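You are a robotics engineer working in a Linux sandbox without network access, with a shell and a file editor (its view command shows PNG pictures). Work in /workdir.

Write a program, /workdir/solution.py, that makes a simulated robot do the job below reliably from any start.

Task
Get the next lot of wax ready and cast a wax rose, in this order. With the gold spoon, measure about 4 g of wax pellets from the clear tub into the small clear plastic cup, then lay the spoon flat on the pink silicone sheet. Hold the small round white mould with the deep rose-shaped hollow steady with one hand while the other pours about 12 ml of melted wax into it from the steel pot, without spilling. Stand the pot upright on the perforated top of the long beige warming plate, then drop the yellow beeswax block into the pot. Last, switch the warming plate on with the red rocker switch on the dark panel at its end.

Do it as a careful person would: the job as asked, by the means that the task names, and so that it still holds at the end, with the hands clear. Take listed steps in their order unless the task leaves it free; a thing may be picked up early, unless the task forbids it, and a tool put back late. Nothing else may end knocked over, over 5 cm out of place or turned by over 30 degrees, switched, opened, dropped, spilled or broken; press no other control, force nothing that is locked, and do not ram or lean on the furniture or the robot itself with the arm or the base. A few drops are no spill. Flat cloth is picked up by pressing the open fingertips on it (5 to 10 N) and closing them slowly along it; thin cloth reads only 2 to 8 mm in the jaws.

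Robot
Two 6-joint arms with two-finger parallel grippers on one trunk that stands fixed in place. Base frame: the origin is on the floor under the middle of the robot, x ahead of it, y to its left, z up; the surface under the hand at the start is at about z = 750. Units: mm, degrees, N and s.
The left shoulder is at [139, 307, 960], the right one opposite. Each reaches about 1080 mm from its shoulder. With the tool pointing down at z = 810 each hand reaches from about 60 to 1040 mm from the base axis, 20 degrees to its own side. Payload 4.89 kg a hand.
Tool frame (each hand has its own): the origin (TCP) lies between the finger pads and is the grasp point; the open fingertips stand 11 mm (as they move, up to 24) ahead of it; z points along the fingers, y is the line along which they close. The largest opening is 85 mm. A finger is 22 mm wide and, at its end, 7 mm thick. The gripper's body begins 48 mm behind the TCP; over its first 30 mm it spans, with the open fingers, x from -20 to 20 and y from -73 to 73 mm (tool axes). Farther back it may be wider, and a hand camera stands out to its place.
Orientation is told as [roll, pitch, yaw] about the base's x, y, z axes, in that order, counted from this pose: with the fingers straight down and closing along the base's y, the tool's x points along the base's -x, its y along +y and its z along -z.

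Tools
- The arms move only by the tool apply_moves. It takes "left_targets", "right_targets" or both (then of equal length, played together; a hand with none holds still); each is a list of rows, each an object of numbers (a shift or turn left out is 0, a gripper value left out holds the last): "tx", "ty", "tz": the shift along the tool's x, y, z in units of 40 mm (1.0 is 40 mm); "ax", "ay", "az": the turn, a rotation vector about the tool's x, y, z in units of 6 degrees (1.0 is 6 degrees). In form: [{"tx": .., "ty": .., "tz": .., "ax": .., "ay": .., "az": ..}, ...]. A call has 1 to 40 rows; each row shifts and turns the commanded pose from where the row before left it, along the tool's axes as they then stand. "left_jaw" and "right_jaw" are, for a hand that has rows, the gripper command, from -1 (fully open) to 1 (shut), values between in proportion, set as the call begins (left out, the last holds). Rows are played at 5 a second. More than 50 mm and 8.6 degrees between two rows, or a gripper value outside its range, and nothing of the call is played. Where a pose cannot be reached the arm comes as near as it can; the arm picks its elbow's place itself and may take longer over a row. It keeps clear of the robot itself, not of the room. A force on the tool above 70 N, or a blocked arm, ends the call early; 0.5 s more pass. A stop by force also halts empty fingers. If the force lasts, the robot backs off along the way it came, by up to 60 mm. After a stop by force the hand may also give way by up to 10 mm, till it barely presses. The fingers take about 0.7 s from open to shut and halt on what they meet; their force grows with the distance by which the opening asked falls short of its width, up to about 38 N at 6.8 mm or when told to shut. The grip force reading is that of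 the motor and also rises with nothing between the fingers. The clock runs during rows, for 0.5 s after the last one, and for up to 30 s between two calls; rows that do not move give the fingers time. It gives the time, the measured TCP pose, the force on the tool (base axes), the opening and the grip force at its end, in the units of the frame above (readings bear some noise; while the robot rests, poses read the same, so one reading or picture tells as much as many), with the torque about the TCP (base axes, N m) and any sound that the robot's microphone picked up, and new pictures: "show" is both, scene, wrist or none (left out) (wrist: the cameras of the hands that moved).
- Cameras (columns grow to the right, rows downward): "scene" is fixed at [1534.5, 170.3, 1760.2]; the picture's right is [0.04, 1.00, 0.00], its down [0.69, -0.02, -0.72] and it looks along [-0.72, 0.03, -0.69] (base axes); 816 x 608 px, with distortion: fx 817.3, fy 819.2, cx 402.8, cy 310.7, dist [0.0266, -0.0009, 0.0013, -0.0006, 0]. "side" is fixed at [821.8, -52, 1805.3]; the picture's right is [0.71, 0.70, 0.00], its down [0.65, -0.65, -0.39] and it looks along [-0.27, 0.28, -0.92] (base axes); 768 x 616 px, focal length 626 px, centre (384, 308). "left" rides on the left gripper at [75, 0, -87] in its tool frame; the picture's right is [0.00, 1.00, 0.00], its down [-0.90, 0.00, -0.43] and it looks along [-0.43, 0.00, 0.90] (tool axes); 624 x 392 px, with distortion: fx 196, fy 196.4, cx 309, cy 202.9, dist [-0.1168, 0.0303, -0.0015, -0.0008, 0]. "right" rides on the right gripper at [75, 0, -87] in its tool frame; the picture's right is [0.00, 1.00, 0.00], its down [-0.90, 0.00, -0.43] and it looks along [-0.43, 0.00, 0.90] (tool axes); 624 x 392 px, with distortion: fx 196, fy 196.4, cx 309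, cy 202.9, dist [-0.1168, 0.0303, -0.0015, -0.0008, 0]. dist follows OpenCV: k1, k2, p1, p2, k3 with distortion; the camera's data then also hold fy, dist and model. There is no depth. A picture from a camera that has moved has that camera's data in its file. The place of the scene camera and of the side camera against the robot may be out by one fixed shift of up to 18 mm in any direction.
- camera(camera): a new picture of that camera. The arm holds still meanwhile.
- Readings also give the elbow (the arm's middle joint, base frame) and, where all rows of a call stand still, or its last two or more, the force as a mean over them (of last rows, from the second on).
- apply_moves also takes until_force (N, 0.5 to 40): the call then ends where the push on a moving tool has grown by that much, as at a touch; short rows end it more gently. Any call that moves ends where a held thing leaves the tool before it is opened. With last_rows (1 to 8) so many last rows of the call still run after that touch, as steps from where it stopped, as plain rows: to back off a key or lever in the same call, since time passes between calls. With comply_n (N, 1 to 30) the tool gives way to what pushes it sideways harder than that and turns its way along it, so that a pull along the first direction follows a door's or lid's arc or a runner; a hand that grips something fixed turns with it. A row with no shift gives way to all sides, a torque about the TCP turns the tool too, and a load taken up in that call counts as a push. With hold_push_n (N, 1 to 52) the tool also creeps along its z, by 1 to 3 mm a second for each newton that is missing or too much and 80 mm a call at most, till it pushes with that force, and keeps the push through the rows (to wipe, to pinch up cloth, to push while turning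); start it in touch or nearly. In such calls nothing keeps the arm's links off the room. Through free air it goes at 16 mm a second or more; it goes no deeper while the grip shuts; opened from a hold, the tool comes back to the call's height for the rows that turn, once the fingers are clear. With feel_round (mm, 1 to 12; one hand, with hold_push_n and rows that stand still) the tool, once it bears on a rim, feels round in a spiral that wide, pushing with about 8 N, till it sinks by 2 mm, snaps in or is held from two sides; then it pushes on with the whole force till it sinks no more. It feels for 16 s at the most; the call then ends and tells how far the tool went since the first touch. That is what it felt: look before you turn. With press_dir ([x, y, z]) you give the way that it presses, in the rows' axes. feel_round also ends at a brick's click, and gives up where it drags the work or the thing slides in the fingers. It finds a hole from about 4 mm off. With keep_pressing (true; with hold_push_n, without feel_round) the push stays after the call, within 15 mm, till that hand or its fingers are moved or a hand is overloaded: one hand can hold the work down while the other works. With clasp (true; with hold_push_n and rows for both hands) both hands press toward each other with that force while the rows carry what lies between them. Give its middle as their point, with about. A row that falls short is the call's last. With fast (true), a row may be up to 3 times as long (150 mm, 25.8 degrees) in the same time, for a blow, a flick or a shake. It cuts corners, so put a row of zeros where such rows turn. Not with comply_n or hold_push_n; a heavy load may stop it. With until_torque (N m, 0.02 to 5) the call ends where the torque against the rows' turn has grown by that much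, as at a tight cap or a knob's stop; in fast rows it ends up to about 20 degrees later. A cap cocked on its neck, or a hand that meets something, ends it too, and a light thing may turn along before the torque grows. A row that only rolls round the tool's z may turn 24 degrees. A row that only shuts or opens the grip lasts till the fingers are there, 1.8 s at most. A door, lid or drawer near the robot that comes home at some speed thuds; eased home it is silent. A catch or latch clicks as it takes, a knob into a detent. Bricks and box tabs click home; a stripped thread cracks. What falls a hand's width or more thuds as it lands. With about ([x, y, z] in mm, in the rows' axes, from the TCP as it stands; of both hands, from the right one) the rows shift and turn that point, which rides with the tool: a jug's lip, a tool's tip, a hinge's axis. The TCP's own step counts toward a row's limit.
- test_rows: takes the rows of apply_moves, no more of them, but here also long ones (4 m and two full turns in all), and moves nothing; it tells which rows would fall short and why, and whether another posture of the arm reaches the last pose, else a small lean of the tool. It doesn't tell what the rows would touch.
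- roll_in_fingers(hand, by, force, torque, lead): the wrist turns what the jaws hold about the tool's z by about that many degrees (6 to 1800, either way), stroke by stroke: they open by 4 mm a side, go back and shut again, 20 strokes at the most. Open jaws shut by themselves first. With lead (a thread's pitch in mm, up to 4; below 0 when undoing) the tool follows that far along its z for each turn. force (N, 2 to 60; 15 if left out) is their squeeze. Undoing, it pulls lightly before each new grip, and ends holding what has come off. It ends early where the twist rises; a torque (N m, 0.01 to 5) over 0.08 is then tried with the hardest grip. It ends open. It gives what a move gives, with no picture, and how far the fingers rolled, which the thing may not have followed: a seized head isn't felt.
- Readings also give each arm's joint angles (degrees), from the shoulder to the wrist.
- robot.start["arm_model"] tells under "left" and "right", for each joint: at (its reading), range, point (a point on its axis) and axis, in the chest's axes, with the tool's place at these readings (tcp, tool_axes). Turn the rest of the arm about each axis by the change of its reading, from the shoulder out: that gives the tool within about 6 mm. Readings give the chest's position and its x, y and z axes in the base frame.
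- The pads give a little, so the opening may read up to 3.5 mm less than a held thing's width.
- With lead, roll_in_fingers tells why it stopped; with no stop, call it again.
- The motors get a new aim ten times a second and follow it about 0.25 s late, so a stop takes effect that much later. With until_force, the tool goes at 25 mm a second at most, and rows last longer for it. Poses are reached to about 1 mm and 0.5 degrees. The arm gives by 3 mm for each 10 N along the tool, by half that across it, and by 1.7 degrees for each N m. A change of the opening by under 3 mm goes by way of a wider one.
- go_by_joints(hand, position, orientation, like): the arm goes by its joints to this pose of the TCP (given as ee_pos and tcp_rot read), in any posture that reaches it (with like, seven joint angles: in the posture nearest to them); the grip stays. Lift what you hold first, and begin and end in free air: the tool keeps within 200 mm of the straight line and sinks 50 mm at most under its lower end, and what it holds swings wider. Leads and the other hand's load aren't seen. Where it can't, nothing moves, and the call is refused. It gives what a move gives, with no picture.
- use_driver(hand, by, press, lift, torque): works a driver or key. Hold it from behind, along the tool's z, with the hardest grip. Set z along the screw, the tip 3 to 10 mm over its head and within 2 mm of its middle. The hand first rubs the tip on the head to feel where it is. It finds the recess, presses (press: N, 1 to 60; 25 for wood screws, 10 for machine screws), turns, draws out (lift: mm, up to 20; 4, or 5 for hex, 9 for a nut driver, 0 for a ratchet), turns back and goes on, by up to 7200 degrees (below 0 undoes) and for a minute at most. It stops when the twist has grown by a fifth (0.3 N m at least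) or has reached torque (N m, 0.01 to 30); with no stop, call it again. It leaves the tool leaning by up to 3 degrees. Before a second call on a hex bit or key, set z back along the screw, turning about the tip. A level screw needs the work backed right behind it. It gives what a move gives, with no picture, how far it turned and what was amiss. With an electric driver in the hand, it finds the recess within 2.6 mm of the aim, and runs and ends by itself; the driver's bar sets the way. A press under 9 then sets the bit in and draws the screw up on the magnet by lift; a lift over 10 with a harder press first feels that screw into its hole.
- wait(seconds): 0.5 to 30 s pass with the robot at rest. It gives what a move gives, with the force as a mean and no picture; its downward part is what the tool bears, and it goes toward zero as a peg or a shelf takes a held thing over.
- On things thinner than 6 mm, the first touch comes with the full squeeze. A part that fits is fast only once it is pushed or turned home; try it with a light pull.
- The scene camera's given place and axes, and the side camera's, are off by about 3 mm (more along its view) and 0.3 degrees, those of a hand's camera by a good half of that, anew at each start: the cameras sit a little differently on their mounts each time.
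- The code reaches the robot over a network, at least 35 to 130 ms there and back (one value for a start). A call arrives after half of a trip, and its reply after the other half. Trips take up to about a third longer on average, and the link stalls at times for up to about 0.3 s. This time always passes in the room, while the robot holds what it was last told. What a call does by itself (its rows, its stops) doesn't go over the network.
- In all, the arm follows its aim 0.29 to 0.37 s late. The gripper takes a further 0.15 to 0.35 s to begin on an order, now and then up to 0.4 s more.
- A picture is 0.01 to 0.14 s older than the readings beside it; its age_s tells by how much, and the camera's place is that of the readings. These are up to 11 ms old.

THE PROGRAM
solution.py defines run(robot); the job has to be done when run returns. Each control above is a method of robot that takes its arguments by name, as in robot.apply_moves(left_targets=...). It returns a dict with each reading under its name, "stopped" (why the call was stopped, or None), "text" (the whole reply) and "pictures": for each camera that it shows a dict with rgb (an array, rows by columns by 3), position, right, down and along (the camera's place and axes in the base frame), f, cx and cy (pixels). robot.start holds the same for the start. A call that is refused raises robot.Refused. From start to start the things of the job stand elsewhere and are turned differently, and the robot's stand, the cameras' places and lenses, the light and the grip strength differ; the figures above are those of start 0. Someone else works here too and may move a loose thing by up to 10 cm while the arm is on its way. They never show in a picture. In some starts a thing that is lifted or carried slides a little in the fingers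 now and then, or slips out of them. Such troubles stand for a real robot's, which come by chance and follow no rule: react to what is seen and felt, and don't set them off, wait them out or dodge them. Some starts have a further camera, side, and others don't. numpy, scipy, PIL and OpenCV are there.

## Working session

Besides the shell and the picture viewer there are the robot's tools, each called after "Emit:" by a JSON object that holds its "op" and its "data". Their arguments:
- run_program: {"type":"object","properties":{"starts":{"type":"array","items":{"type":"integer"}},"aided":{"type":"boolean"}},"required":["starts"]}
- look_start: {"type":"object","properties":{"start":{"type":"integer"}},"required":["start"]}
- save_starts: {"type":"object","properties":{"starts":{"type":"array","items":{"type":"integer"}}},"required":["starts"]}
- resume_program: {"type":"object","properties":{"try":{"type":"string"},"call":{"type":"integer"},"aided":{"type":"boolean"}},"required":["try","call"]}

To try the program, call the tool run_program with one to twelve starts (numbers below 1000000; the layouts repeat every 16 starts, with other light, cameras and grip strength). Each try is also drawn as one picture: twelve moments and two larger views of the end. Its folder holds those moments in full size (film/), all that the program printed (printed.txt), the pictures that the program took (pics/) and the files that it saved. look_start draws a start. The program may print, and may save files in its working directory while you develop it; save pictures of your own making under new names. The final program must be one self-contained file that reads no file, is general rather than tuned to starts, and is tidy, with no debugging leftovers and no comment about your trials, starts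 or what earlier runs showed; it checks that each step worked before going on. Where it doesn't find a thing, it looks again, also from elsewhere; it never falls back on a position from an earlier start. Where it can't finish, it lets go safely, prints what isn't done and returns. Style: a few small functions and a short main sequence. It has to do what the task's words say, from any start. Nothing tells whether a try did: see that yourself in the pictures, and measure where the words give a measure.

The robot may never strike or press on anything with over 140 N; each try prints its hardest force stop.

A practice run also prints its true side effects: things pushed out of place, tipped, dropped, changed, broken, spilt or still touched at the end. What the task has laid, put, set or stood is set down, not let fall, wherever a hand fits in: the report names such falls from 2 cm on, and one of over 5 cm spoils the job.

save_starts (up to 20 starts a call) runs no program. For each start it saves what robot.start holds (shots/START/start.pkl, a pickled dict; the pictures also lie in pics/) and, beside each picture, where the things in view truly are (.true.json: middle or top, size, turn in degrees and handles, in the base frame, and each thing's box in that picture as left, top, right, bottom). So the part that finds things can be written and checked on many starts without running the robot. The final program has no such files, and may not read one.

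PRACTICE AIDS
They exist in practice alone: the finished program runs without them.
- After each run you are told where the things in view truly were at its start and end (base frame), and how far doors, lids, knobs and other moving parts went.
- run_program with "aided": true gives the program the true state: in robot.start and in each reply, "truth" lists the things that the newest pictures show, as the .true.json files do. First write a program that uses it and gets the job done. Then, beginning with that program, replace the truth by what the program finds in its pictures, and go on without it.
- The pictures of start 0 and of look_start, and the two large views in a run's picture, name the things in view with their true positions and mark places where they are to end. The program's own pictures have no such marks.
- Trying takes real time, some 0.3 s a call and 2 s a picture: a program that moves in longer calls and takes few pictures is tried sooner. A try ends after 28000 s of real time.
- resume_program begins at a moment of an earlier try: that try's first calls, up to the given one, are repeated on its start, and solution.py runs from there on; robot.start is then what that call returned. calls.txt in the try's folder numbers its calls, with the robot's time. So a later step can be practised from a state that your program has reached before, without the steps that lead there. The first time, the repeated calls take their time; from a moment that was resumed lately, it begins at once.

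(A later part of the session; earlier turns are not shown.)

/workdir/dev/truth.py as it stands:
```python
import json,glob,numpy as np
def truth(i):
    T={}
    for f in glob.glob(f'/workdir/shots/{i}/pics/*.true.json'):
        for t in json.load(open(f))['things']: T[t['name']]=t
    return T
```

```bash
cd /workdir; cat src/d_sight.py src/e_find.py; ls runs/023_start205/pics runs/023_start205/film
```

```text
# ---------------------------------------------------------------- pictures

def project(picture, points):
    """Pixels of points; those behind the camera fall far outside the picture."""
    axes = np.array([picture["right"], picture["down"], picture["along"]])
    x, y, depth = np.moveaxis((points - picture["position"]) @ axes.T, -1, 0)
    x, y = x / np.maximum(depth, 1), y / np.maximum(depth, 1)
    k1, k2, p1, p2, k3 = picture.get("dist", np.zeros(5))
    r = x * x + y * y
    gain = 1 + r * (k1 + r * (k2 + r * k3))
    u = picture["cx"] + picture["f"] * (x * gain + 2 * p1 * x * y + p2 * (r + 2 * x * x))
    v = picture["cy"] + picture.get("fy", picture["f"]) * (y * gain + p1 * (r + 2 * y * y) + 2 * p2 * x * y)
    return np.where(((depth > 1) & (r < 6))[..., None], np.stack([u, v], -1), -1e4)


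def sample(image, pixels):
    pixels = pixels.astype(np.float32)
    return cv2.remap(image, pixels[..., 0], pixels[..., 1], cv2.INTER_LINEAR, borderValue=(np.nan,) * 4)


def blur(image, sigma):
    return cv2.GaussianBlur(image, (0, 0), sigma)


def ramp(value, low, high):
    return np.clip((value - low) / (high - low), 0, 1)


def colours(picture, sigma):
    return np.log(blur(picture["rgb"].astype(np.float32), sigma) + 12)


def brightness(picture):
    return np.log(blur(picture["rgb"].astype(np.float32).mean(2), 0.7) + 12)


def nearest_edges(image, pixels, normals, reach):
    """Along each normal, the offset and the height of a step in brightness, the outermost clear one first."""
    offsets = np.arange(-reach - 1, reach + 1.01, 0.25)
    values = sample(image, pixels[:, None] + offsets[:, None] * normals[:, None])
    steps, offsets = np.nan_to_num(abs(values[:, 8:] - values[:, :-8])), offsets[4:-4]
    peaks = (steps >= np.roll(steps, 1, 1)) & (steps >= np.roll(steps, -1, 1))
    best = (peaks * np.minimum(steps, 0.1) * (1 + 0.3 * offsets / reach - 0.2 * (offsets / reach) ** 2)).argmax(1)
    return offsets[best], steps[np.arange(len(best)), best]


def fit_outline(picture, image, pose, outline, leeway, reaches=(8, 6, 4, 3, 2, 2)):
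    """Move a pose till its outline (a closed line) lies on edges; also the share in view that does.

    The leeway is how far the pose may be out along and about each of its axes."""
    def moved(change):
        return pose @ shift(z=outline[0, 2]) @ frame(change[:3], *change[:2:-1]) @ shift(z=-outline[0, 2])

    def pixels(change):
        return project(picture, apply(moved(change), outline))

    change, stiffness = np.zeros(6), np.diag(1 / np.square(leeway))
    for reach in reaches:
        now = pixels(change)
        along = np.roll(now, -1, 0) - np.roll(now, 1, 0)
        normals = along[:, ::-1] * (-1, 1) / (norm(along, axis=1, keepdims=True) + 1e-9)
        offsets, steps = nearest_edges(image, now, normals, reach)
        slopes = np.stack([((pixels(change + 0.01 * axis) - now) * normals).sum(1) * 100 for axis in np.eye(6)], 1)
        misses = offsets
        for scale in np.geomspace(reach, max(reach / 6, 0.4), 6):
            weighted = slopes.T * np.clip(steps / 0.06 - 0.5, 0, 1) / (1 + (misses / scale) ** 2) ** 2
            update = np.linalg.solve(weighted @ slopes + stiffness, weighted @ offsets - stiffness @ change)
            misses = offsets - slopes @ update
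        change = change + update
    return moved(change), np.sum((abs(misses) < 1) & (steps > 0.06)) / max(np.count_nonzero(steps), len(steps) / 2)


def best_fit(picture, image, starts, outline, leeway):
    return max((fit_outline(picture, image, start, outline, leeway) for start in starts), key=lambda fit: fit[1])


def pot_outline():
    """The outer edge of the pot's rim, with a spout on either side of the handle."""
    off_handle = 90 - abs(np.arange(0, 360, 2) % 180 - 90)
    radius, z = (np.interp(off_handle, (0, 72, 78, 82, 86, 90), values) for values in
                 ((67.1, 67.4, 68.6, 70.6, 72.9, 73.7), (61.8, 61.6, 61.6, 60.7, 59.8, 59.8)))
    return ring(radius, z, 180)


def spoon_outline():
    angle = np.linspace(0, 2.95, 50)
    x, y = np.r_[15.5 * np.cos(angle), np.linspace(-17, -70, 18)], np.r_[10.5 * np.sin(angle), np.full(18, 1.7)]
    return np.stack([np.r_[x, x[:0:-1]], np.r_[y, -y[:0:-1]], np.zeros(2 * len(x) - 1)], -1)


def hollow_outline():
    """The five petals of the mould's mouth."""
    return ring(22.1 + 4.3 * abs(np.cos(np.radians(7.5 * np.arange(120)))), 36, 120)

# ---------------------------------------------------------------- finding things
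# A thing is a few flat shapes, each at its own height and each standing out from its margin in some quality.
# A shape gives the distance to its edge, negative inside.

def qualities(picture):
    """For each pixel, from 0 to 1, how dark, how yellow and so on it is beside the white table."""
    if "qualities" not in picture:
        image = colours(picture, 0.7)
        bench = image[:240].reshape(-1, 3)
        red, green, blue = cv2.split(image - np.median(bench[bench[:, 2] > np.percentile(bench[:, 2], 60)], 0))
        shade = -(red + green + blue) / 3
        detail = shade - blur(shade, 1.5)
        grey = ramp(shade, 0.15, 0.35) * ramp(shade, 1.3, 1) * ramp(abs(green - blue), 0.3, 0.15)
        yellow = ramp(green - blue, 0.15, 0.55)
        slim = cv2.morphologyEx(np.pad(yellow, 35, "edge"), cv2.MORPH_TOPHAT, np.ones((35, 35)))[35:-35, 35:-35]
        picture["qualities"] = {
            "dark": ramp(shade, 0.1, 0.5), "brown": ramp(shade, 0.1, 0.5) * ramp(red - blue, 0.03, 0.15),
            "yellow": yellow, "slim yellow": slim, "pink": ramp(blue - green, 0.1, 0.25) * ramp(red - green, 0.2, 0.5),
            "red": ramp(red - green, 0.3, 0.6) * ramp(red - blue, 0.3, 0.5), "dots": ramp(detail, 0, 0.04),
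            "edge": ramp(np.hypot(*np.gradient(shade)), 0.01, 0.04),
            "grainy": grey * ramp(np.sqrt(cv2.cornerMinEigenVal(detail, 5).clip(0)), 0.002, 0.008)}
    return picture["qualities"]


def disc(radius, lobes=0.0):
    return lambda x, y: np.hypot(x, y) - radius - lobes * np.cos(5 * np.arctan2(y, x))


def box(half_x, half_y):
    return lambda x, y: np.maximum(abs(x) - half_x, abs(y) - half_y)


def border(shape, half_width):
    return lambda x, y: abs(shape(x, y) + 1) - half_width


def spoon_shape(x, y):
    return np.minimum(np.hypot(x / 1.48, y) - 10.5, box(62, np.where(x < -118, 4, 2.2))(x + 75, y))


def rim_shape(x, y):
    return np.hypot(x, y) - np.maximum(67.2, 74 - 0.35 * abs(x))


def wires_shape(x, y):
    return box(55, 3)(x - 132, abs(y) - np.interp(x, (70, 190), (16, 11)))


def holes_shape(x, y):
    x, y = x + 5 + 0.038 * y, y + 3.5 - 0.038 * x
    return disc(2)(x - 13 * np.clip(np.round(x / 13), -2, 2), y - 13.5 * np.clip(np.round(y / 13.5), -5, 5))


# name: (the least score, how far it extends, its headings, [(shape, height over its frame, quality, margin)])
LOOKS = {"plate": (0.35, 90, range(-12, 13, 3), [(holes_shape, 0, "dots", 14)]),
         "sheet": (0.55, 160, range(-45, 46, 3), [(box(108, 79), 0, "pink", 20)]),
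         "tub": (0.28, 70, [0], [(disc(43), 27, "grainy", 25), (border(disc(51), 3), 70, "edge", 5)]),
         "pot": (0.27, 200, range(0, 360, 4), [(rim_shape, 61.5, "brown", 12), (border(rim_shape, 2.5), 61.5, "edge", 5),
                                               (wires_shape, 68, "edge", 10)]),
         "mould": (0.62, 36, range(0, 72, 12), [(disc(24.5, 2), 36, "dark", 6)]),
         "block": (0.62, 38, range(0, 180, 10), [(box(22.5, 15), 16, "yellow", 8)]),
         "spoon": (0.4, 148, range(0, 360, 3), [(spoon_shape, -2, "slim yellow", 8)]),
         "switch": (0.35, 20, [0], [(box(8, 6), -5, "red", 6)]),
         "cup": (0.52, 30, [0], None)}
LEVELS = {"plate": 109, "sheet": 8, "spoon": 7}


def plan_points(count, scale):
    steps = scale * np.arange(-count, count + 1)
    return np.stack(np.meshgrid(steps, steps, 0), -1)[:, :, 0]


def shape_scores(picture, name, places, scale, headings):
    """How well a thing's shapes stand out, for each heading at each place of a grid."""
    _, extent, _, layers = LOOKS[name]
    inner, outer = int(extent / scale), len(places) // 2
    stencil, points = plan_points(inner, scale), plan_points(inner + outer, scale) + places[outer, outer]
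    smoothing = 0.4 * scale * picture["f"] / (picture["position"][2] - places[0, 0, 2])
    scores = np.ones((len(headings), *places.shape[:2]))
    for shape, height, quality, margin in layers:
        plan = np.nan_to_num(sample(blur(qualities(picture)[quality], smoothing), project(picture, points + height * UP)))
        for score, heading in zip(scores, headings):
            edge = shape(*np.moveaxis(apply(frame(heading=-heading), stencil)[..., :2], -1, 0))
            inside, around = ramp(edge, scale / 2, -scale / 2), ramp(edge - margin, scale / 2, -scale / 2)
            kernel = inside / inside.sum() - (around - inside) / (around - inside).sum()
            score *= cv2.matchTemplate(plan, kernel.astype(np.float32), cv2.TM_CCORR).clip(0) ** (1 / len(layers))
    return scores


def cup_scores(picture, places):
    """The clear cup shows only as glints or a slight, sharp step in brightness round its rim, with plain table outside."""
    light = brightness(picture)
    matt = cv2.morphologyEx(light, cv2.MORPH_OPEN, np.ones((3, 3)))
    image = np.dstack([blur(matt, 0.5), blur(cv2.dilate(light - matt, np.ones((3, 3))), 0.8)])
    step, votes = (picture["position"][2] - TABLE - 45) / 110, []
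    for outward in ring(1, 0, 32):
        wall, inside, rim, outside, beyond = (sample(image, project(picture, places + radius * outward + 45 * UP)).T
                                              for radius in (20, 27 - step, 26.7, 27 + step, 27 + 3 * step))
        uneven, clear = abs(beyond[0] - outside[0]), (abs(outside[0] - inside[0]) < 0.15) & (abs(outside[0] - wall[0] - 0.08) < 0.16)
        votes.append(clear * np.maximum(ramp(outside[0] - inside[0] - 2 * uneven, 0, 0.015),
                                        ramp(rim[1] - 1.5 * beyond[1] - uneven / 2, 0.003, 0.012)))
    return np.nan_to_num(votes).mean(0).T[None]


def match(picture, name, centre, half, scale, headings, allowed=lambda places: 1):
    places = plan_points(int(half / scale), scale) + centre
    scores = cup_scores(picture, places) if name == "cup" else shape_scores(picture, name, places, scale, headings)
    scores *= allowed(places)
    turn, row, column = np.unravel_index(scores.argmax(), scores.shape)
    return scores.max(), frame(places[row, column], headings[turn])


def refine(picture, name, pose, half=8):
    turns = np.unique(np.linspace(-1, 1, 9) * np.ptp(LOOKS[name][2][:2]))
    return match(picture, name, pose[:3, 3], half, (picture["position"][2] - pose[2, 3]) / 300, heading_of(pose) + turns)


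def find(name, pictures, things):
    """The pose of a thing in the picture that shows it best, or None. Loose things lie this side of the plate."""
    def allowed(places):
        free = (places[..., 0] > 270) & (places[..., 1] < 680)
        if name not in ("plate", "sheet"):
            free &= places[..., 0] < things["plate"][0, 3] - 75
        for other in {"pot", "tub", "mould", "block", "spoon"} & set(things) - {name}:
            free &= norm(places - things[other][:3, 3], axis=-1) > BULK[other][0][4]
        return free

    least, extent, headings, _ = LOOKS[name]
    found = []
    for picture in pictures:
        centre = np.array([*picture["position"][:2], TABLE + LEVELS.get(name, 0)])
        height = picture["position"][2] - centre[2]
        _, pose = match(picture, name, centre, 0.8 * height, max(height / 170, extent / 50), headings, allowed)
        found.append(refine(picture, name, pose, 15 if name == "plate" else 8))
    score, pose = max(found, key=lambda fit: fit[0])
    return pose if score > least else None


def find_near(name, picture, pose):
    score, pose = refine(picture, name, match(picture, name, pose[:3, 3], 30, 1.5, LOOKS[name][2])[1])
    return pose if score > LOOKS[name][0] else None


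def find_rim(picture, pose):
    """The exact pose of the pot where it stands upright near a pose, or None."""
    starts = [pose @ shift(x, y) for x in (-14, 0, 14) for y in (-14, 0, 14)]
    fit, share = best_fit(picture, brightness(picture), starts, pot_outline(), [4, 4, 2, 0.01, 0.01, 2])
    return level(fit, pose[2, 3] - TABLE) if share > 0.5 else None


def find_close(name, picture, things):
    """The pose of a thing in a picture from close by, or None. What lies off the table is sought near its last place."""
    raised = name in things and things[name][2, 3] > TABLE + LEVELS.get(name, 0) + 4
    pose = things[name] if raised else find(name, [picture], things)
    if name == "pot" and pose is not None:
        return find_rim(picture, pose)
    return find_near(name, picture, pose) if raised else pose


# ---------------------------------------------------------------- measuring

PELLET = 0.04  # grams


def spoonful(hand):
    """Measure how the level spoon sits in the fingers; gives the grams of pellets, from how much gold they hide."""
    picture, nominal = hand.look(), hand.tool() @ inv(LOADS["spoon"][0])
    gold, expected = ramp(colours(picture, 0.6) @ np.float32([1, 0, -1]), 0.3, 1.3), hand.tool() @ inv(hand.grip)
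    for slides in ([(0, 0, 0)], itertools.product((-10, 0, 10), (-8, 0, 8), (-24, -12, 0, 12))):
        bowl, share = best_fit(picture, gold / 2, [expected @ shift(*slide) for slide in slides], spoon_outline(), [3, 2, 2, 0.1, 0.1, 0.1])
        if share > 0.3:
            break
    else:
        raise Failed("the spoon's bowl is not seen")
    if share > 0.65:
        x, y, z = (inv(nominal) @ bowl)[:3, 3]
        hand.grip = inv(frame((x, y, z), *np.degrees(np.arctan2((y, -z), 103 + x)))) @ LOADS["spoon"][0]
    inside = np.array([ring(radius, 0) * (15, 10, 1) for radius in np.sqrt(np.linspace(0.02, 0.98, 25))])
    hidden = np.mean(sample(gold, project(picture, apply(bowl, inside))) < 0.15)
    return PELLET * np.interp(hidden, (0.05, 0.06, 0.35, 0.62, 0.88, 1), (0, 1, 9, 23, 33, 37))


def wax_cast(hand):
    """Measure where the held mould stands; gives the ml of wax in it, from the height of the tinted line on its far wall."""
    picture = hand.look()
    _, mould = match(picture, "mould", hand.things["mould"][:3, 3], 9, 0.5, range(0, 72, 4))
    mould, share = fit_outline(picture, brightness(picture), mould, hollow_outline(), [3, 3, 4, 0.01, 0.01, 5], (5, 4, 3, 2, 2))
    if share < 0.6:
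        raise Failed("the mould's hollow is not seen")
    hand.things["mould"] = level(mould, 0)
    camera, heights = apply(inv(mould), np.array([picture["position"]]))[0] * (1, 1, 0), np.arange(12, 34, 0.25)
    far = ring(1, 0, 60) @ camera < 0.3 * norm(camera)
    tint = colours(picture, 0.8) @ np.float32([-0.7, 1, -0.3])
    rings = [sample(tint, project(picture, apply(mould, np.array([ring(21 + out, z, 60)[far] for z in heights])))).mean(1)
             for out in (-1.8, -0.9, 0.9, 1.8)]
    line = np.dot((0.5, 0.5, -0.5, -0.5), rings)
    return np.interp(heights[line.argmax()], (13, 15.3, 21.4, 30), (1, 2.6, 8, 19)) if line.max() > 0.007 else 0


def pot_in_hand(hand):
    """The tool's pose in the frame of the held pot, from its rim; as it was if that is dim, None if it is not seen."""
    picture = hand.look()
    seat, pivot = hand.tool() @ inv(POT_SEAT), shift(70, 0, 61)
    slid = [seat @ pivot @ frame((-0.4 * sag, aside, -sag), 0, -droop, roll) @ inv(pivot) for sag in (0, 6, 14, 24)
            for droop in (0, 7, 14) for aside, roll in ((0, 0), (-5, 0), (5, 0), (0, -8), (0, 8))]
    fit, share = best_fit(picture, brightness(picture), [hand.tool() @ inv(hand.grip), *slid], pot_outline(), [3, 2, 3, 3, 3, 2])
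    return inv(fit) @ hand.tool() if share > 0.72 else hand.grip if share > 0.5 else None


def rim_gap(grip, other):
    """How far the pot's rim lies apart in two grips."""
    if grip is None:
        return np.inf
    return norm(apply(inv(grip), pot_outline()) - apply(inv(other), pot_outline()), axis=1).max()
runs/023_start205/film:
00_0s.png
01_5s.png
02_5s.png
03_11s.png
04_35s.png
05_40s.png
06_40s.png
07_46s.png
08_52s.png
09_59s.png
10_59s.png
11_59s.png

runs/023_start205/pics:
000_left.json
000_left.png
000_right.json
000_right.png
000_scene.json
000_scene.png
000_side.json
000_side.png
002_right.json
002_right.png
005_right.json
005_right.png
007_left.json
007_left.png
010_left.json
010_left.png
012_left.json
012_left.png
017_left.json
017_left.png
024_left.json
024_left.png
```

```bash
cd /workdir; python -c "
import cv2,numpy as np
ims=[cv2.imread('runs/023_start205/pics/%s_left.png'%n) for n in ('010','012','017','024')]
m=np.vstack([np.hstack(ims[:2]),np.hstack(ims[2:])]);cv2.imwrite('/tmp/v.png',m)
"; cat mk.sh dry.sh; ls dev; ls runs | tail -30
```

```text
#!/bin/bash
cd /workdir; cat src/*.py > solution.py
if [ "$1" != final ]; then cat dev/log.py dev/trace.py "$@" >> solution.py; fi
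python -m py_compile solution.py && wc -l solution.py
(L="range(0,16,2)" timeout 560 python dev/dry.py "$@" > /tmp/d1 2>&1 &  L="range(1,16,2)" timeout 560 python dev/dry.py "$@" > /tmp/d2 2>&1; wait; cat /tmp/d1 /tmp/d2 | uniq | cut -c1-150)
D.py
S.py
aid.py
an1.py
base.py
cam.py
dry.py
dump.py
exp1.py
exp2.py
exp3.py
exp4.py
exp5.py
fit.py
kin.py
log.py
map.py
mont.py
shots.py
sum.sh
sv.py
tilt.py
trace.py
truth.py
021_start59
021_start64
021_start65
021_start66
021_start70
021_start72
021_start74
021_start76
021_start77
021_start79
022_start53
022_start81
022_start83
022_start85
022_start89
022_start90
022_start91
022_start94
023_start200
023_start201
023_start202
023_start203
023_start204
023_start205
023_start206
023_start207
023_start208
023_start209
023_start210
023_start211
```

View /tmp/v.png

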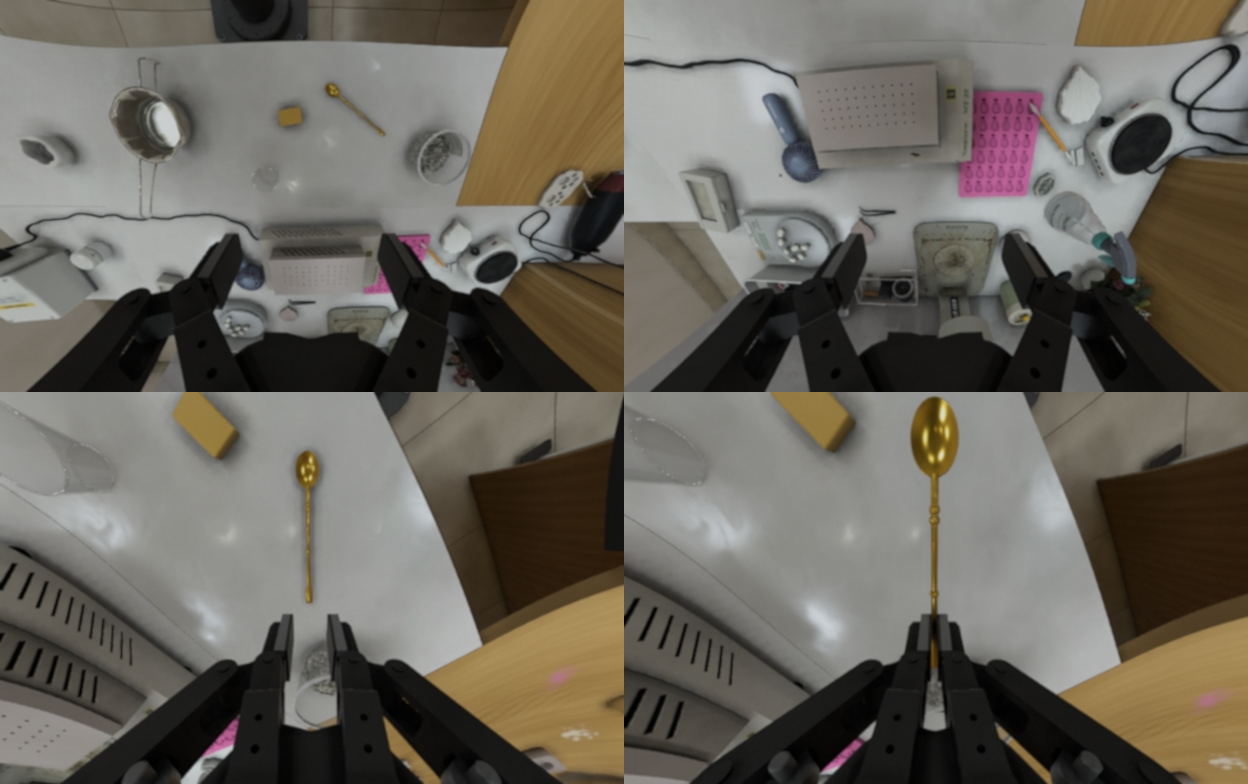

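```bash
cd /workdir; grep -H -i "slipped\|slid\|no room\|no clear" runs/*/printed.txt | sort | uniq -c | cut -c1-160; cat dev/dry.py; cat dev/log.py dev/trace.py
```

```text
      1 runs/002_start0/printed.txt:[{'name': 'gold wax spoon', 'centre': [354.0, 311.0, 753.0], 'size': [150.0, 21.0, 10.0], 'yaw': 86.0, 'tilt': 2, 'foot_top_
      1 runs/005_start4/printed.txt:[{'name': 'gold wax spoon', 'centre': [386.0, 240.0, 752.0], 'size': [150.0, 21.0, 10.0], 'yaw': -160.0, 'tilt': 3, 'foot_to
      1 runs/010_start9/printed.txt:EXC Failed('the pot slipped out of the right hand')
      1 runs/011_start12/printed.txt:EXC Failed('the pot slipped out of the right hand')
      1 runs/013_start32/printed.txt:cast_rose: the pot slipped out of the right hand
      1 runs/013_start37/printed.txt:stand_pot: the pot slipped out of the right hand
      4 runs/013_start37/printed.txt:stand_pot: the right hand has no room to work
      1 runs/013_start42/printed.txt:measure_pellets: the spoon slipped out of the left hand
      1 runs/013_start43/printed.txt:cast_rose: the pot slipped out of the right hand
      1 runs/015_start53/printed.txt:EXC NoRoom('the right hand has no room to work')
      4 runs/015_start53/printed.txt:cast_rose: the right hand has no clear way
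      1 runs/015_start53/printed.txt:park: the right hand has no clear way
      1 runs/015_start55/printed.txt:park: the left hand has no clear way
      2 runs/015_start57/printed.txt:measure_pellets: the spoon slipped out of the left hand
      1 runs/016_start53/printed.txt:23 {'stopped': None, 'text': "right hand would fall short: row 23 (row 23: the arm would meet the robot's body; short by 13
      5 runs/018_start48/printed.txt:cast: the right hand has no room to work
      5 runs/018_start50/printed.txt:cast: the left hand has no room to work
      5 runs/018_start56/printed.txt:cast: the right hand has no room to work
      5 runs/018_start58/printed.txt:cast: the right hand has no room to work
      5 runs/018_start62/printed.txt:cast: the right hand has no room to work
      5 runs/018_start68/printed.txt:cast: the left hand has no room to work
      1 runs/020_start53/printed.txt:cast_rose: the pot slipped out of the left hand
      1 runs/023_start202/printed.txt:cast_rose: the pot slid in the fingers
      4 runs/023_start205/printed.txt:measure_pellets: the left hand has no room to work
      1 runs/023_start205/printed.txt:measure_pellets: the spoon slipped out of the left hand
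"""kinematic dry run of solution.py with true places"""
import sys,os,pickle,copy,numpy as np; sys.path.insert(0,'/workdir/dev')
from truth import truth
src=open('/workdir/solution.py').read()
DROOP=float(os.environ.get('DROOP',-5.5))
def dry(i,seed=None):
    os.makedirs(f'/tmp/dry/start{i}',exist_ok=True); os.chdir(f'/tmp/dry/start{i}')
    if os.path.exists('log.txt'): os.remove('log.txt')
    g={}; exec(src,g); frame,DOWN,shift=g['frame'],g['DOWN'],g['shift']; Rotation=g['Rotation']
    T=copy.deepcopy(truth(i)); T['red warming plate switch']=dict(name='red warming plate switch',handles=[np.array(T['warming plate top']['top'])+[60,169,-73]])
    if seed is not None:
        rng=np.random.default_rng(seed*100+i); L=['tub of wax pellets','steel melting pot','white rose mould','yellow beeswax block','gold wax spoon','small weighing cup']
        def discs(n):
            t=T[n]; d=np.array([np.cos(np.radians(t['yaw'])),np.sin(np.radians(t['yaw']))]); c=np.array(t['centre'][:2])
            return {'steel melting pot':[(c-41*d,74),(c+90*d,30),(c+130*d,25),(c-130*d,25)],'gold wax spoon':[(c+k*d,15) for k in(-60,-30,0,30,60)]}.get(n,[(c,t['size'][0]/2)])
        for n in rng.permutation(L)[:2]:
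            old=dict(T[n])
            for k in range(200):
                a=rng.uniform(0,6.3); T[n]['centre']=list(np.array(old['centre'])+rng.uniform(50,100)*np.array([np.cos(a),np.sin(a),0])); T[n]['yaw']=old['yaw']+rng.uniform(-25,25)
                if all(300<c[0]-r and c[0]+r<(T['warming plate top']['top'][0]-85) and c[1]+r<640 for c,r in discs(n)) and all(np.linalg.norm(c-d)>r+s+20 for m in L if m!=n for c,r in discs(n) for d,s in discs(m)): break
            else: T[n]=old
    st=pickle.load(open(f'/workdir/shots/{i}/start.pkl','rb'))
    class R:
        class Refused(Exception): pass
        start=st; t=0; w={'left':85,'right':85}; spare=99
        P={h:frame(st[h+'_ee_pos'])@DOWN for h in('left','right')}
        def apply_moves(s,**kw):
            h='left' if 'left_targets' in kw else 'right'; c=g['chain'].__call__() if 0 else ''; f=sys._getframe()
            while f: c+=f.f_code.co_name+' '+str(f.f_locals.get('name','') if f.f_code.co_name=='pick_up' else ''); f=f.f_back
            rows=kw[h+'_targets']; assert 0<len(rows)<=40; Ps=[s.P[h]]; stop=None
            if kw.get('until_force') in (2.5,8): rows=rows[:len(rows)//2]; stop='as much as was asked'
            for r in rows:
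                t=np.array([r.get(k,0) for k in('tx','ty','tz')])*40; a=np.array([r.get(k,0) for k in('ax','ay','az')])*6
                assert np.linalg.norm(t)<50 and np.linalg.norm(a)<8.6
                M=np.eye(4); M[:3,3]=t; M[:3,:3]=Rotation.from_rotvec(a,degrees=True).as_matrix(); Ps.append(Ps[-1]@M)
            s.P[h]=Ps[-1]; s.t+=.6+.2*len(rows); s.spare=min(s.spare,g['posture'](1 if h=='left' else -1,np.array(Ps))[0])
            if h+'_jaw' in kw:
                w=(1-kw[h+'_jaw'])*42.5; s.w[h]=max(w,(4.3 if 'spoon' in c else 36 if 'pot' in c else 29) if 'pick_up' in c else 66 if 'hold_mould' in c else 0)
            j=g['PROXY'].job
            if j.holding('pot'):
                p=s.P[j.holding('pot').name]@np.linalg.inv(j.holding('pot').grip); T['steel melting pot'].update(centre=list((p@[41,0,38,1])[:3]),yaw=g['heading_of'](p),foot_top_z=[p[2,3],0])
            r=dict(stopped=stop,text='click' if kw.get('until_force')==8 else '',time_s=round(s.t,1),truth=list(copy.deepcopy(T).values()))
            for k in s.P: r.update({k+'_ee_pos':s.P[k][:3,3].round(1).tolist(),k+'_tcp_rot':Rotation.from_matrix((s.P[k]@DOWN)[:3,:3]).as_euler('xyz',degrees=True).round(2).tolist(),k+'_gripper_width':s.w[k],k+'_grip_force':0,k+'_wrist_force':[0,0,0],k+'_joint angles':[1]*7})
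            if 'show' in kw: r['pictures']={h:dict(st['pictures'][h],rgb=np.zeros((4,4,3),np.uint8))}
            return r
    def tpose(name):
        P=g['true_pose'](name,T[g['NAMES'][name]]); return P
    g['find']=lambda name,pics,things: tpose(name)
    g['find_close']=lambda name,pic,things: things[name] if name in things else tpose(name)
    def sag(hand): hand.look(); return g['POT_SEAT']
    g['pot_in_hand']=sag; cnt=[0,0]
    def spoonful(hand):
        hand.look(); f=sys._getframe(1); n=f.f_code.co_name; cnt[0]+=n=='tip_into_cup'
        return min(1.2,4.1-g['PROXY'].job.grams) if n=='scoop' or n=='tip_into_cup' and cnt[0]%2 else 0
    def wax(hand): hand.look(); cnt[1]+=1; return 4.*(cnt[1]-1)
    g['spoonful']=spoonful; g['wax_cast']=wax
    pc=g['plan_casting']; plan=[]
    def plan_casting(r):
        l=r.other; x=pc(r); m=l.things['mould']; B=g['obstacles'](l.things,('mould',)); tools=g['pour_path'](m,x[0],x[1],57)@r.grip; load=g['carried'](np.linalg.inv(r.grip),g['POT'])
        plan[:]=[r.name,*x,round(g['clearance'](r.side,tools,B,load)),round(g['clearance'](l.side,g['hold_path'](m,x[2]),B,other=g['body'](r.side,tools).reshape(-1,4)))]; return x
    g['plan_casting']=plan_casting
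    if os.path.exists('/workdir/dev/dry_patch.py'): exec(open('/workdir/dev/dry_patch.py').read(),g)
    low=[99,'']; br=g['Hand'].travel
    def travel(self,goal,**o):
        room=self.route(goal)[0]
        if room<low[0]: low[:]=room,g['chain']()
        br(self,goal,**o)
    g['Hand'].travel=travel
    import time; t=time.time(); r=R(); g['run'](r); print(i,seed,'t %.0f cpu %.1f spare %.0f room %.0f %s'%(r.t,time.time()-t,r.spare,low[0],low[1][14:40]),plan)
if __name__=='__main__':
    for seed in ([int(a) for a in sys.argv[1:]] or [None]):
        for i in eval(os.environ.get('L','range(16)')): dry(i,seed)


# ======== development wrapper
import os, sys, pickle, traceback, time
LOG = []; SHOTS = []
def note(*a):
    line = ' '.join(str(np.round(x, 2).tolist()) if isinstance(x, (np.ndarray, float, np.floating)) else str(x) for x in a)
    open('log.txt', 'a').write(line + '\n')
def chain():
    f = sys._getframe(2); names = []
    while f and f.f_code.co_name != 'run':
        if f.f_code.co_name not in ('move', 'wrapped', '<genexpr>', '<listcomp>', 'real_run'): names.append(f.f_code.co_name)
        f = f.f_back
    return '/'.join(names[::-1])
class Proxy:
    def __init__(s, r): s.r = r; s.start = r.start; s.Refused = r.Refused; s.n = 0; s.truth = {}; s.job = None
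    def __getattr__(s, name):
        def call(**kw):
            r = getattr(s.r, name)(**kw); s.n += 1; tag = chain()
            h = 'left' if 'left_targets' in kw or kw.get('camera') == 'left' else 'right'
            extra = [l for l in r['text'].split('\n') if not l.startswith(('time_s', 'left', 'right', 'chest', 'truth'))]
            note(s.n, r['time_s'], tag, h[0], len(kw.get(h + '_targets', ())), r[h + '_ee_pos'], r[h + '_tcp_rot'], 'F', r[h + '_wrist_force'], 'w', r[h + '_gripper_width'], r[h + '_grip_force'], str(extra)[:260] if extra else '')
            if r.get('pictures'):
                s.truth = {t['name']: t for t in r.get('truth', [])}
                for c, p in r['pictures'].items():
                    hand = getattr(s.job, c, None)
                    SHOTS.append(dict(n=s.n, tag=tag, cam=c, t=r['time_s'], truth=s.truth, pic={**{k: v for k, v in p.items() if k != 'rgb'}, 'png': cv2.imencode('.png', p['rgb'])[1]},
                        reply={k: v for k, v in r.items() if k.startswith(('left_', 'right_'))}, things=dict(s.job.left.things), held=hand and hand.held, grip=hand and hand.grip, extra=dict(EXTRA)))
            return r
        return call
EXTRA = {}
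real_run, real_job = run, Job
def Job(robot):
    robot.job = real_job(robot); return robot.job
def run(robot):
    global PROXY, START
    PROXY = Proxy(robot); t0 = time.time()
    try: START = int(os.getcwd().split('start')[-1].split('_')[0])
    except ValueError: START = 0
    try: real_run(PROXY)
    except Exception as e:
        note(traceback.format_exc()); print('EXC', repr(e))
    pickle.dump(SHOTS, open('shots.pkl', 'wb'))

NAMES = dict(plate='warming plate top', sheet='pink silicone mould sheet', tub='tub of wax pellets', pot='steel melting pot', mould='white rose mould',
             block='yellow beeswax block', spoon='gold wax spoon', cup='small weighing cup', switch='red warming plate switch')
def true_pose(name, t):
    if name == 'plate': return frame(t['top'])
    if name == 'switch': return frame(t['handles'][0])
    x, y, z = t['centre']
    if name == 'sheet': return frame((x, y, 758))
    if name == 'pot': return frame((x, y, t['foot_top_z'][0]), t['yaw']) @ shift(-41)
    if name == 'spoon': return frame((x, y, 757), t['yaw'] + 180) @ shift(60)
    return frame((x, y, 750), t['yaw'] if name == 'block' else 0)
def _trace(name, show):
    f = globals()[name]
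    def wrapped(*a, **k):
        r = f(*a, **k); note('>>', name, *show(r, *a)); return r
    wrapped.__name__ = name
    globals()[name] = wrapped
def _found(r, name, pic, things):
    if r is None: return [name, 'NONE']
    out = [name, r[:3, 3], round(heading_of(r))]
    if name in things: out += ['moved', float(round(distance(r, things[name])))]
    t = PROXY.truth.get(NAMES[name])
    if t: out += ['err', (r - true_pose(name, t))[:2, 3]]
    return out
_trace('find_close', _found)
_trace('spoonful', lambda r, h: [float(r / PELLET), 'bowl', (LOADS['spoon'][0] @ inv(h.grip))[:3, 3], 'total', float(PROXY.job.grams)])
_trace('wax_cast', lambda r, h: [float(r), h.things['mould'][:2, 3]])
_trace('pot_in_hand', lambda r, h: ['NONE'] if r is None else ['dim'] if r is h.grip else [float(rim_gap(r,h.grip)), turn_between(inv(POT_SEAT), inv(r))])
_trace('pour_once', lambda r, h, a, s, t: [a, s, float(t)])
_trace('tip_into_cup', lambda r, j: ['grams', float(j.grams)])
_init = Failed.__init__
Failed.__init__ = lambda s, *a: (note('>> FAILED', *a), _init(s, *a))[1]
```

```bash
cd /workdir; for r in 013_start42 015_start57 020_start53 013_start37 013_start32 013_start43; do echo == $r; grep -B4 -A3 "FAILED.*slipped" runs/$r/log.txt | cut -c1-260; done
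```

```text
== 013_start42
15 47.6 attempt/works/measure_pellets/take_spoon/pick_up l 2 [454.6, 285.5, 780.4] [0.1, 0.0, 143.8] F [-0.1, -0.5, -0.1] w 21.7 0.0 
16 49.5 attempt/works/measure_pellets/take_spoon/pick_up l 8 [454.3, 286.4, 774.0] [0.1, 0.0, 143.8] F [-0.6, 0.0, 0.1] w 21.7 0.0 ["stopped in row 7 (left hand): the force on the tool changed by as much as was asked; the commanded pose now lies on the row's l
17 51.7 attempt/works/measure_pellets/take_spoon/pick_up l 6 [454.3, 286.4, 774.2] [0.1, 0.0, 143.8] F [-0.8, 0.5, 1.1] w 4.4 31.1 
18 53.7 attempt/works/measure_pellets/take_spoon/pick_up l 8 [454.6, 286.5, 819.8] [0.2, 0.0, 143.8] F [0.3, 0.7, 0.4] w 0.0 26.5 ['stopped in row 7 (left hand): the held thing left the tool; the commanded pose is now the measured one']
>> FAILED the spoon slipped out of the left hand
19 55.9 attempt/works/withdraw l 5 [454.8, 286.4, 820.1] [0.1, 0.0, 143.8] F [-0.2, -0.1, 1.0] w 19.9 0.1 
20 58.2 attempt/works/withdraw l 8 [453.7, 287.5, 929.0] [0.1, 0.0, 143.8] F [0.3, -0.8, -0.4] w 19.9 0.0 
21 60.5 attempt/works/measure_pellets/take_spoon/pick_up/approach/travel l 5 [455.2, 285.2, 867.3] [-0.2, 0.2, 143.8] F [-0.1, -0.4, -0.2] w 22.0 0.0 
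== 015_start57
16 42.0 attempt/works/measure_pellets/take_spoon/pick_up l 8 [684.9, 217.4, 773.9] [0.0, 0.1, -50.2] F [-0.4, 0.3, 0.2] w 22.2 0.1 ["stopped in row 7 (left hand): the force on the tool changed by as much as was asked; the commanded pose now lies on the row's l
17 44.4 attempt/works/measure_pellets/take_spoon/pick_up l 6 [684.9, 217.4, 774.1] [0.0, 0.1, -50.2] F [0.5, 0.1, -0.5] w 4.6 36.1 
18 46.8 attempt/works/measure_pellets/take_spoon/pick_up l 8 [684.3, 216.7, 843.6] [0.0, 0.1, -50.2] F [1.0, 0.1, 0.0] w 4.6 0.0 
19 47.9 attempt/works/measure_pellets/take_spoon/spoonful/look l 1 [684.2, 216.7, 843.5] [0.0, 0.1, -50.2] F [0.2, -0.1, -0.1] w 0.0 28.8 ['stopped in row 1 (left hand): the held thing left the tool; the commanded pose is now the measured one']
>> FAILED the spoon slipped out of the left hand
20 50.0 attempt/works/withdraw l 5 [684.3, 216.7, 843.5] [0.0, 0.1, -50.2] F [0.0, 0.0, -0.2] w 20.2 0.0 
21 52.5 attempt/works/withdraw l 9 [685.6, 216.5, 951.3] [0.0, 0.0, -50.2] F [-0.6, -0.4, -0.8] w 20.2 0.0 
22 55.1 attempt/works/measure_pellets/take_spoon/pick_up/approach/travel l 6 [682.9, 217.1, 866.1] [-0.1, 0.1, -50.2] F [0.5, 0.5, -0.9] w 22.3 0.1 
--
25 59.2 attempt/works/measure_pellets/take_spoon/pick_up l 2 [682.2, 220.8, 781.1] [-0.1, 0.1, -51.1] F [-0.4, 0.3, 0.3] w 22.3 0.0 
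26 61.4 attempt/works/measure_pellets/take_spoon/pick_up l 9 [681.3, 219.2, 774.1] [0.0, 0.1, -51.1] F [-0.3, -0.2, -0.5] w 22.3 0.0 ["stopped in row 8 (left hand): the force on the tool changed by as much as was asked; the commanded pose now lies on the row's
27 63.9 attempt/works/measure_pellets/take_spoon/pick_up l 6 [681.3, 219.2, 774.3] [0.0, 0.1, -51.1] F [-0.4, 0.2, 1.9] w 4.4 36.0 
28 66.2 attempt/works/measure_pellets/take_spoon/pick_up l 8 [679.9, 220.0, 844.6] [0.0, 0.1, -51.1] F [0.1, -0.6, 0.2] w 0.0 29.0 
>> FAILED the spoon slipped out of the left hand
29 68.5 attempt/works/withdraw l 5 [679.8, 220.0, 844.6] [0.0, 0.1, -51.1] F [-0.4, 0.2, -0.3] w 19.8 0.0 
30 71.0 attempt/works/withdraw l 9 [683.2, 221.1, 953.6] [0.0, 0.0, -51.1] F [0.2, -0.2, 0.2] w 19.8 0.0 
31 72.9 attempt/works/measure_pellets/take_spoon/pick_up/approach/travel l 6 [682.1, 220.5, 863.5] [0.0, 0.0, -51.1] F [0.7, -0.7, -0.5] w 22.1 0.0 
== 020_start53
106 261.8 attempt/works/cast_rose/take_pot/pick_up l 5 [501.1, -118.5, 834.3] [-0.1, 22.0, -90.3] F [0.4, 0.5, -1.2] w 36.2 32.6 
107 262.7 attempt/works/cast_rose/take_pot/pot_in_hand/look l 1 [501.1, -118.5, 834.2] [-0.1, 22.1, -90.3] F [0.1, 0.2, -0.4] w 36.2 32.3 
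>> pot_in_hand 51.59 [-3.14, -8.53, -3.57]
108 265.4 attempt/works/cast_rose/take_pot l 5 [494.6, -120.7, 874.6] [3.9, 24.9, -88.8] F [-0.4, 0.0, -0.5] w 4.0 29.5 
>> FAILED the pot slipped out of the left hand
109 268.5 attempt/works/cast_rose/take_pot/pick_up/approach/travel l 4 [494.6, -141.2, 872.4] [0.2, 22.3, -93.5] F [0.4, 0.1, 0.1] w 55.5 0.0 
110 269.4 attempt/works/cast_rose/take_pot/pick_up/approach/locate/search/look l 1 [494.6, -141.2, 872.6] [0.2, 22.3, -93.5] F [-0.1, 0.1, -0.4] w 55.5 0.1 
>> find_close pot [474.8, -48.87, 750.0] -221 moved 29.0 err [-0.87, 3.13]
== 013_start37
>> pot_sag -1.18 [-5.2, -9.08, -1.02]
147 372.6 attempt/works/stand_pot/take_pot r 1 [362.6, -402.1, 841.5] [6.8, 38.8, -25.0] F [-0.2, 0.4, -0.7] w 25.4 22.1 
148 382.5 attempt/works/stand_pot/travel r 40 [611.0, 39.5, 914.6] [6.1, 39.0, -72.3] F [0.4, -0.2, -1.6] w 4.8 15.1 
149 386.6 attempt/works/stand_pot/travel r 17 [775.0, 171.8, 934.2] [6.7, 38.9, -85.2] F [-0.2, -1.1, -0.3] w 4.8 15.4 
>> FAILED the pot slipped out of the right hand
150 388.7 attempt/works/withdraw r 5 [775.0, 171.7, 934.0] [6.7, 38.9, -85.2] F [0.2, 0.6, 0.5] w 25.2 0.9 
151 391.0 attempt/works/withdraw r 8 [771.6, 130.8, 1028.1] [6.8, 38.7, -85.2] F [-0.6, 0.4, -1.5] w 25.2 0.6 
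>> FAILED the right hand has no room to work
== 013_start32
140 371.2 attempt/works/cast_rose/pour_once r 1 [596.2, -152.2, 845.7] [-47.4, 24.4, -93.8] F [-0.7, 0.2, -2.3] w 36.5 41.7 
141 378.3 attempt/works/cast_rose/pour_once r 32 [599.4, -152.3, 848.5] [-55.0, 20.3, -95.8] F [-4.3, -5.1, -0.7] w 30.0 41.5 
142 380.4 attempt/works/cast_rose/pour_once r 7 [593.2, -154.1, 846.0] [-48.7, 23.1, -93.1] F [-8.6, -7.9, 1.4] w 30.0 41.8 
143 384.1 attempt/works/cast_rose/pour_once r 15 [524.8, -177.4, 843.9] [0.3, 34.2, -70.0] F [1.1, -0.4, 3.6] w 5.1 38.5 
>> FAILED the pot slipped out of the right hand
144 386.8 attempt/works/withdraw r 5 [524.8, -177.4, 843.9] [0.3, 34.1, -70.0] F [-0.3, 0.2, -0.1] w 25.1 0.6 
145 389.3 attempt/works/withdraw r 9 [536.9, -210.8, 939.7] [0.3, 33.4, -70.1] F [0.5, 0.4, 0.6] w 24.8 0.0 
146 391.6 attempt/works/withdraw l 5 [624.6, -58.2, 773.1] [0.0, 62.0, 80.0] F [-0.1, -0.8, -0.2] w 85.2 0.2 
== 013_start43
231 603.6 attempt/works/cast_rose/pour_once r 1 [437.3, -363.0, 842.6] [-0.3, 37.3, -40.4] F [-0.6, -0.9, -1.8] w 33.4 14.5 
232 604.5 attempt/works/cast_rose/pour_once/pot_sag/look r 1 [437.3, -363.0, 842.5] [-0.3, 37.3, -40.4] F [0.0, 1.0, -1.7] w 33.4 14.5 
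>> pot_sag -0.59 [0.35, -7.37, 0.25]
233 609.0 attempt/works/cast_rose/pour_once r 16 [486.4, -303.7, 846.5] [-49.1, 26.6, -67.5] F [0.2, 0.5, -2.1] w 4.3 31.0 
>> FAILED the pot slipped out of the right hand
234 611.1 attempt/works/withdraw r 5 [486.3, -303.9, 846.8] [-49.0, 26.6, -67.5] F [0.3, 0.0, -0.1] w 24.0 0.0 
235 613.2 attempt/works/withdraw r 7 [538.7, -302.9, 929.5] [-48.9, 26.6, -67.5] F [0.4, 0.8, -0.3] w 24.0 0.0 
236 615.3 attempt/works/withdraw l 5 [465.7, -206.0, 774.4] [-0.2, 62.2, 50.0] F [-0.1, 0.3, -0.1] w 85.1 0.0 
```

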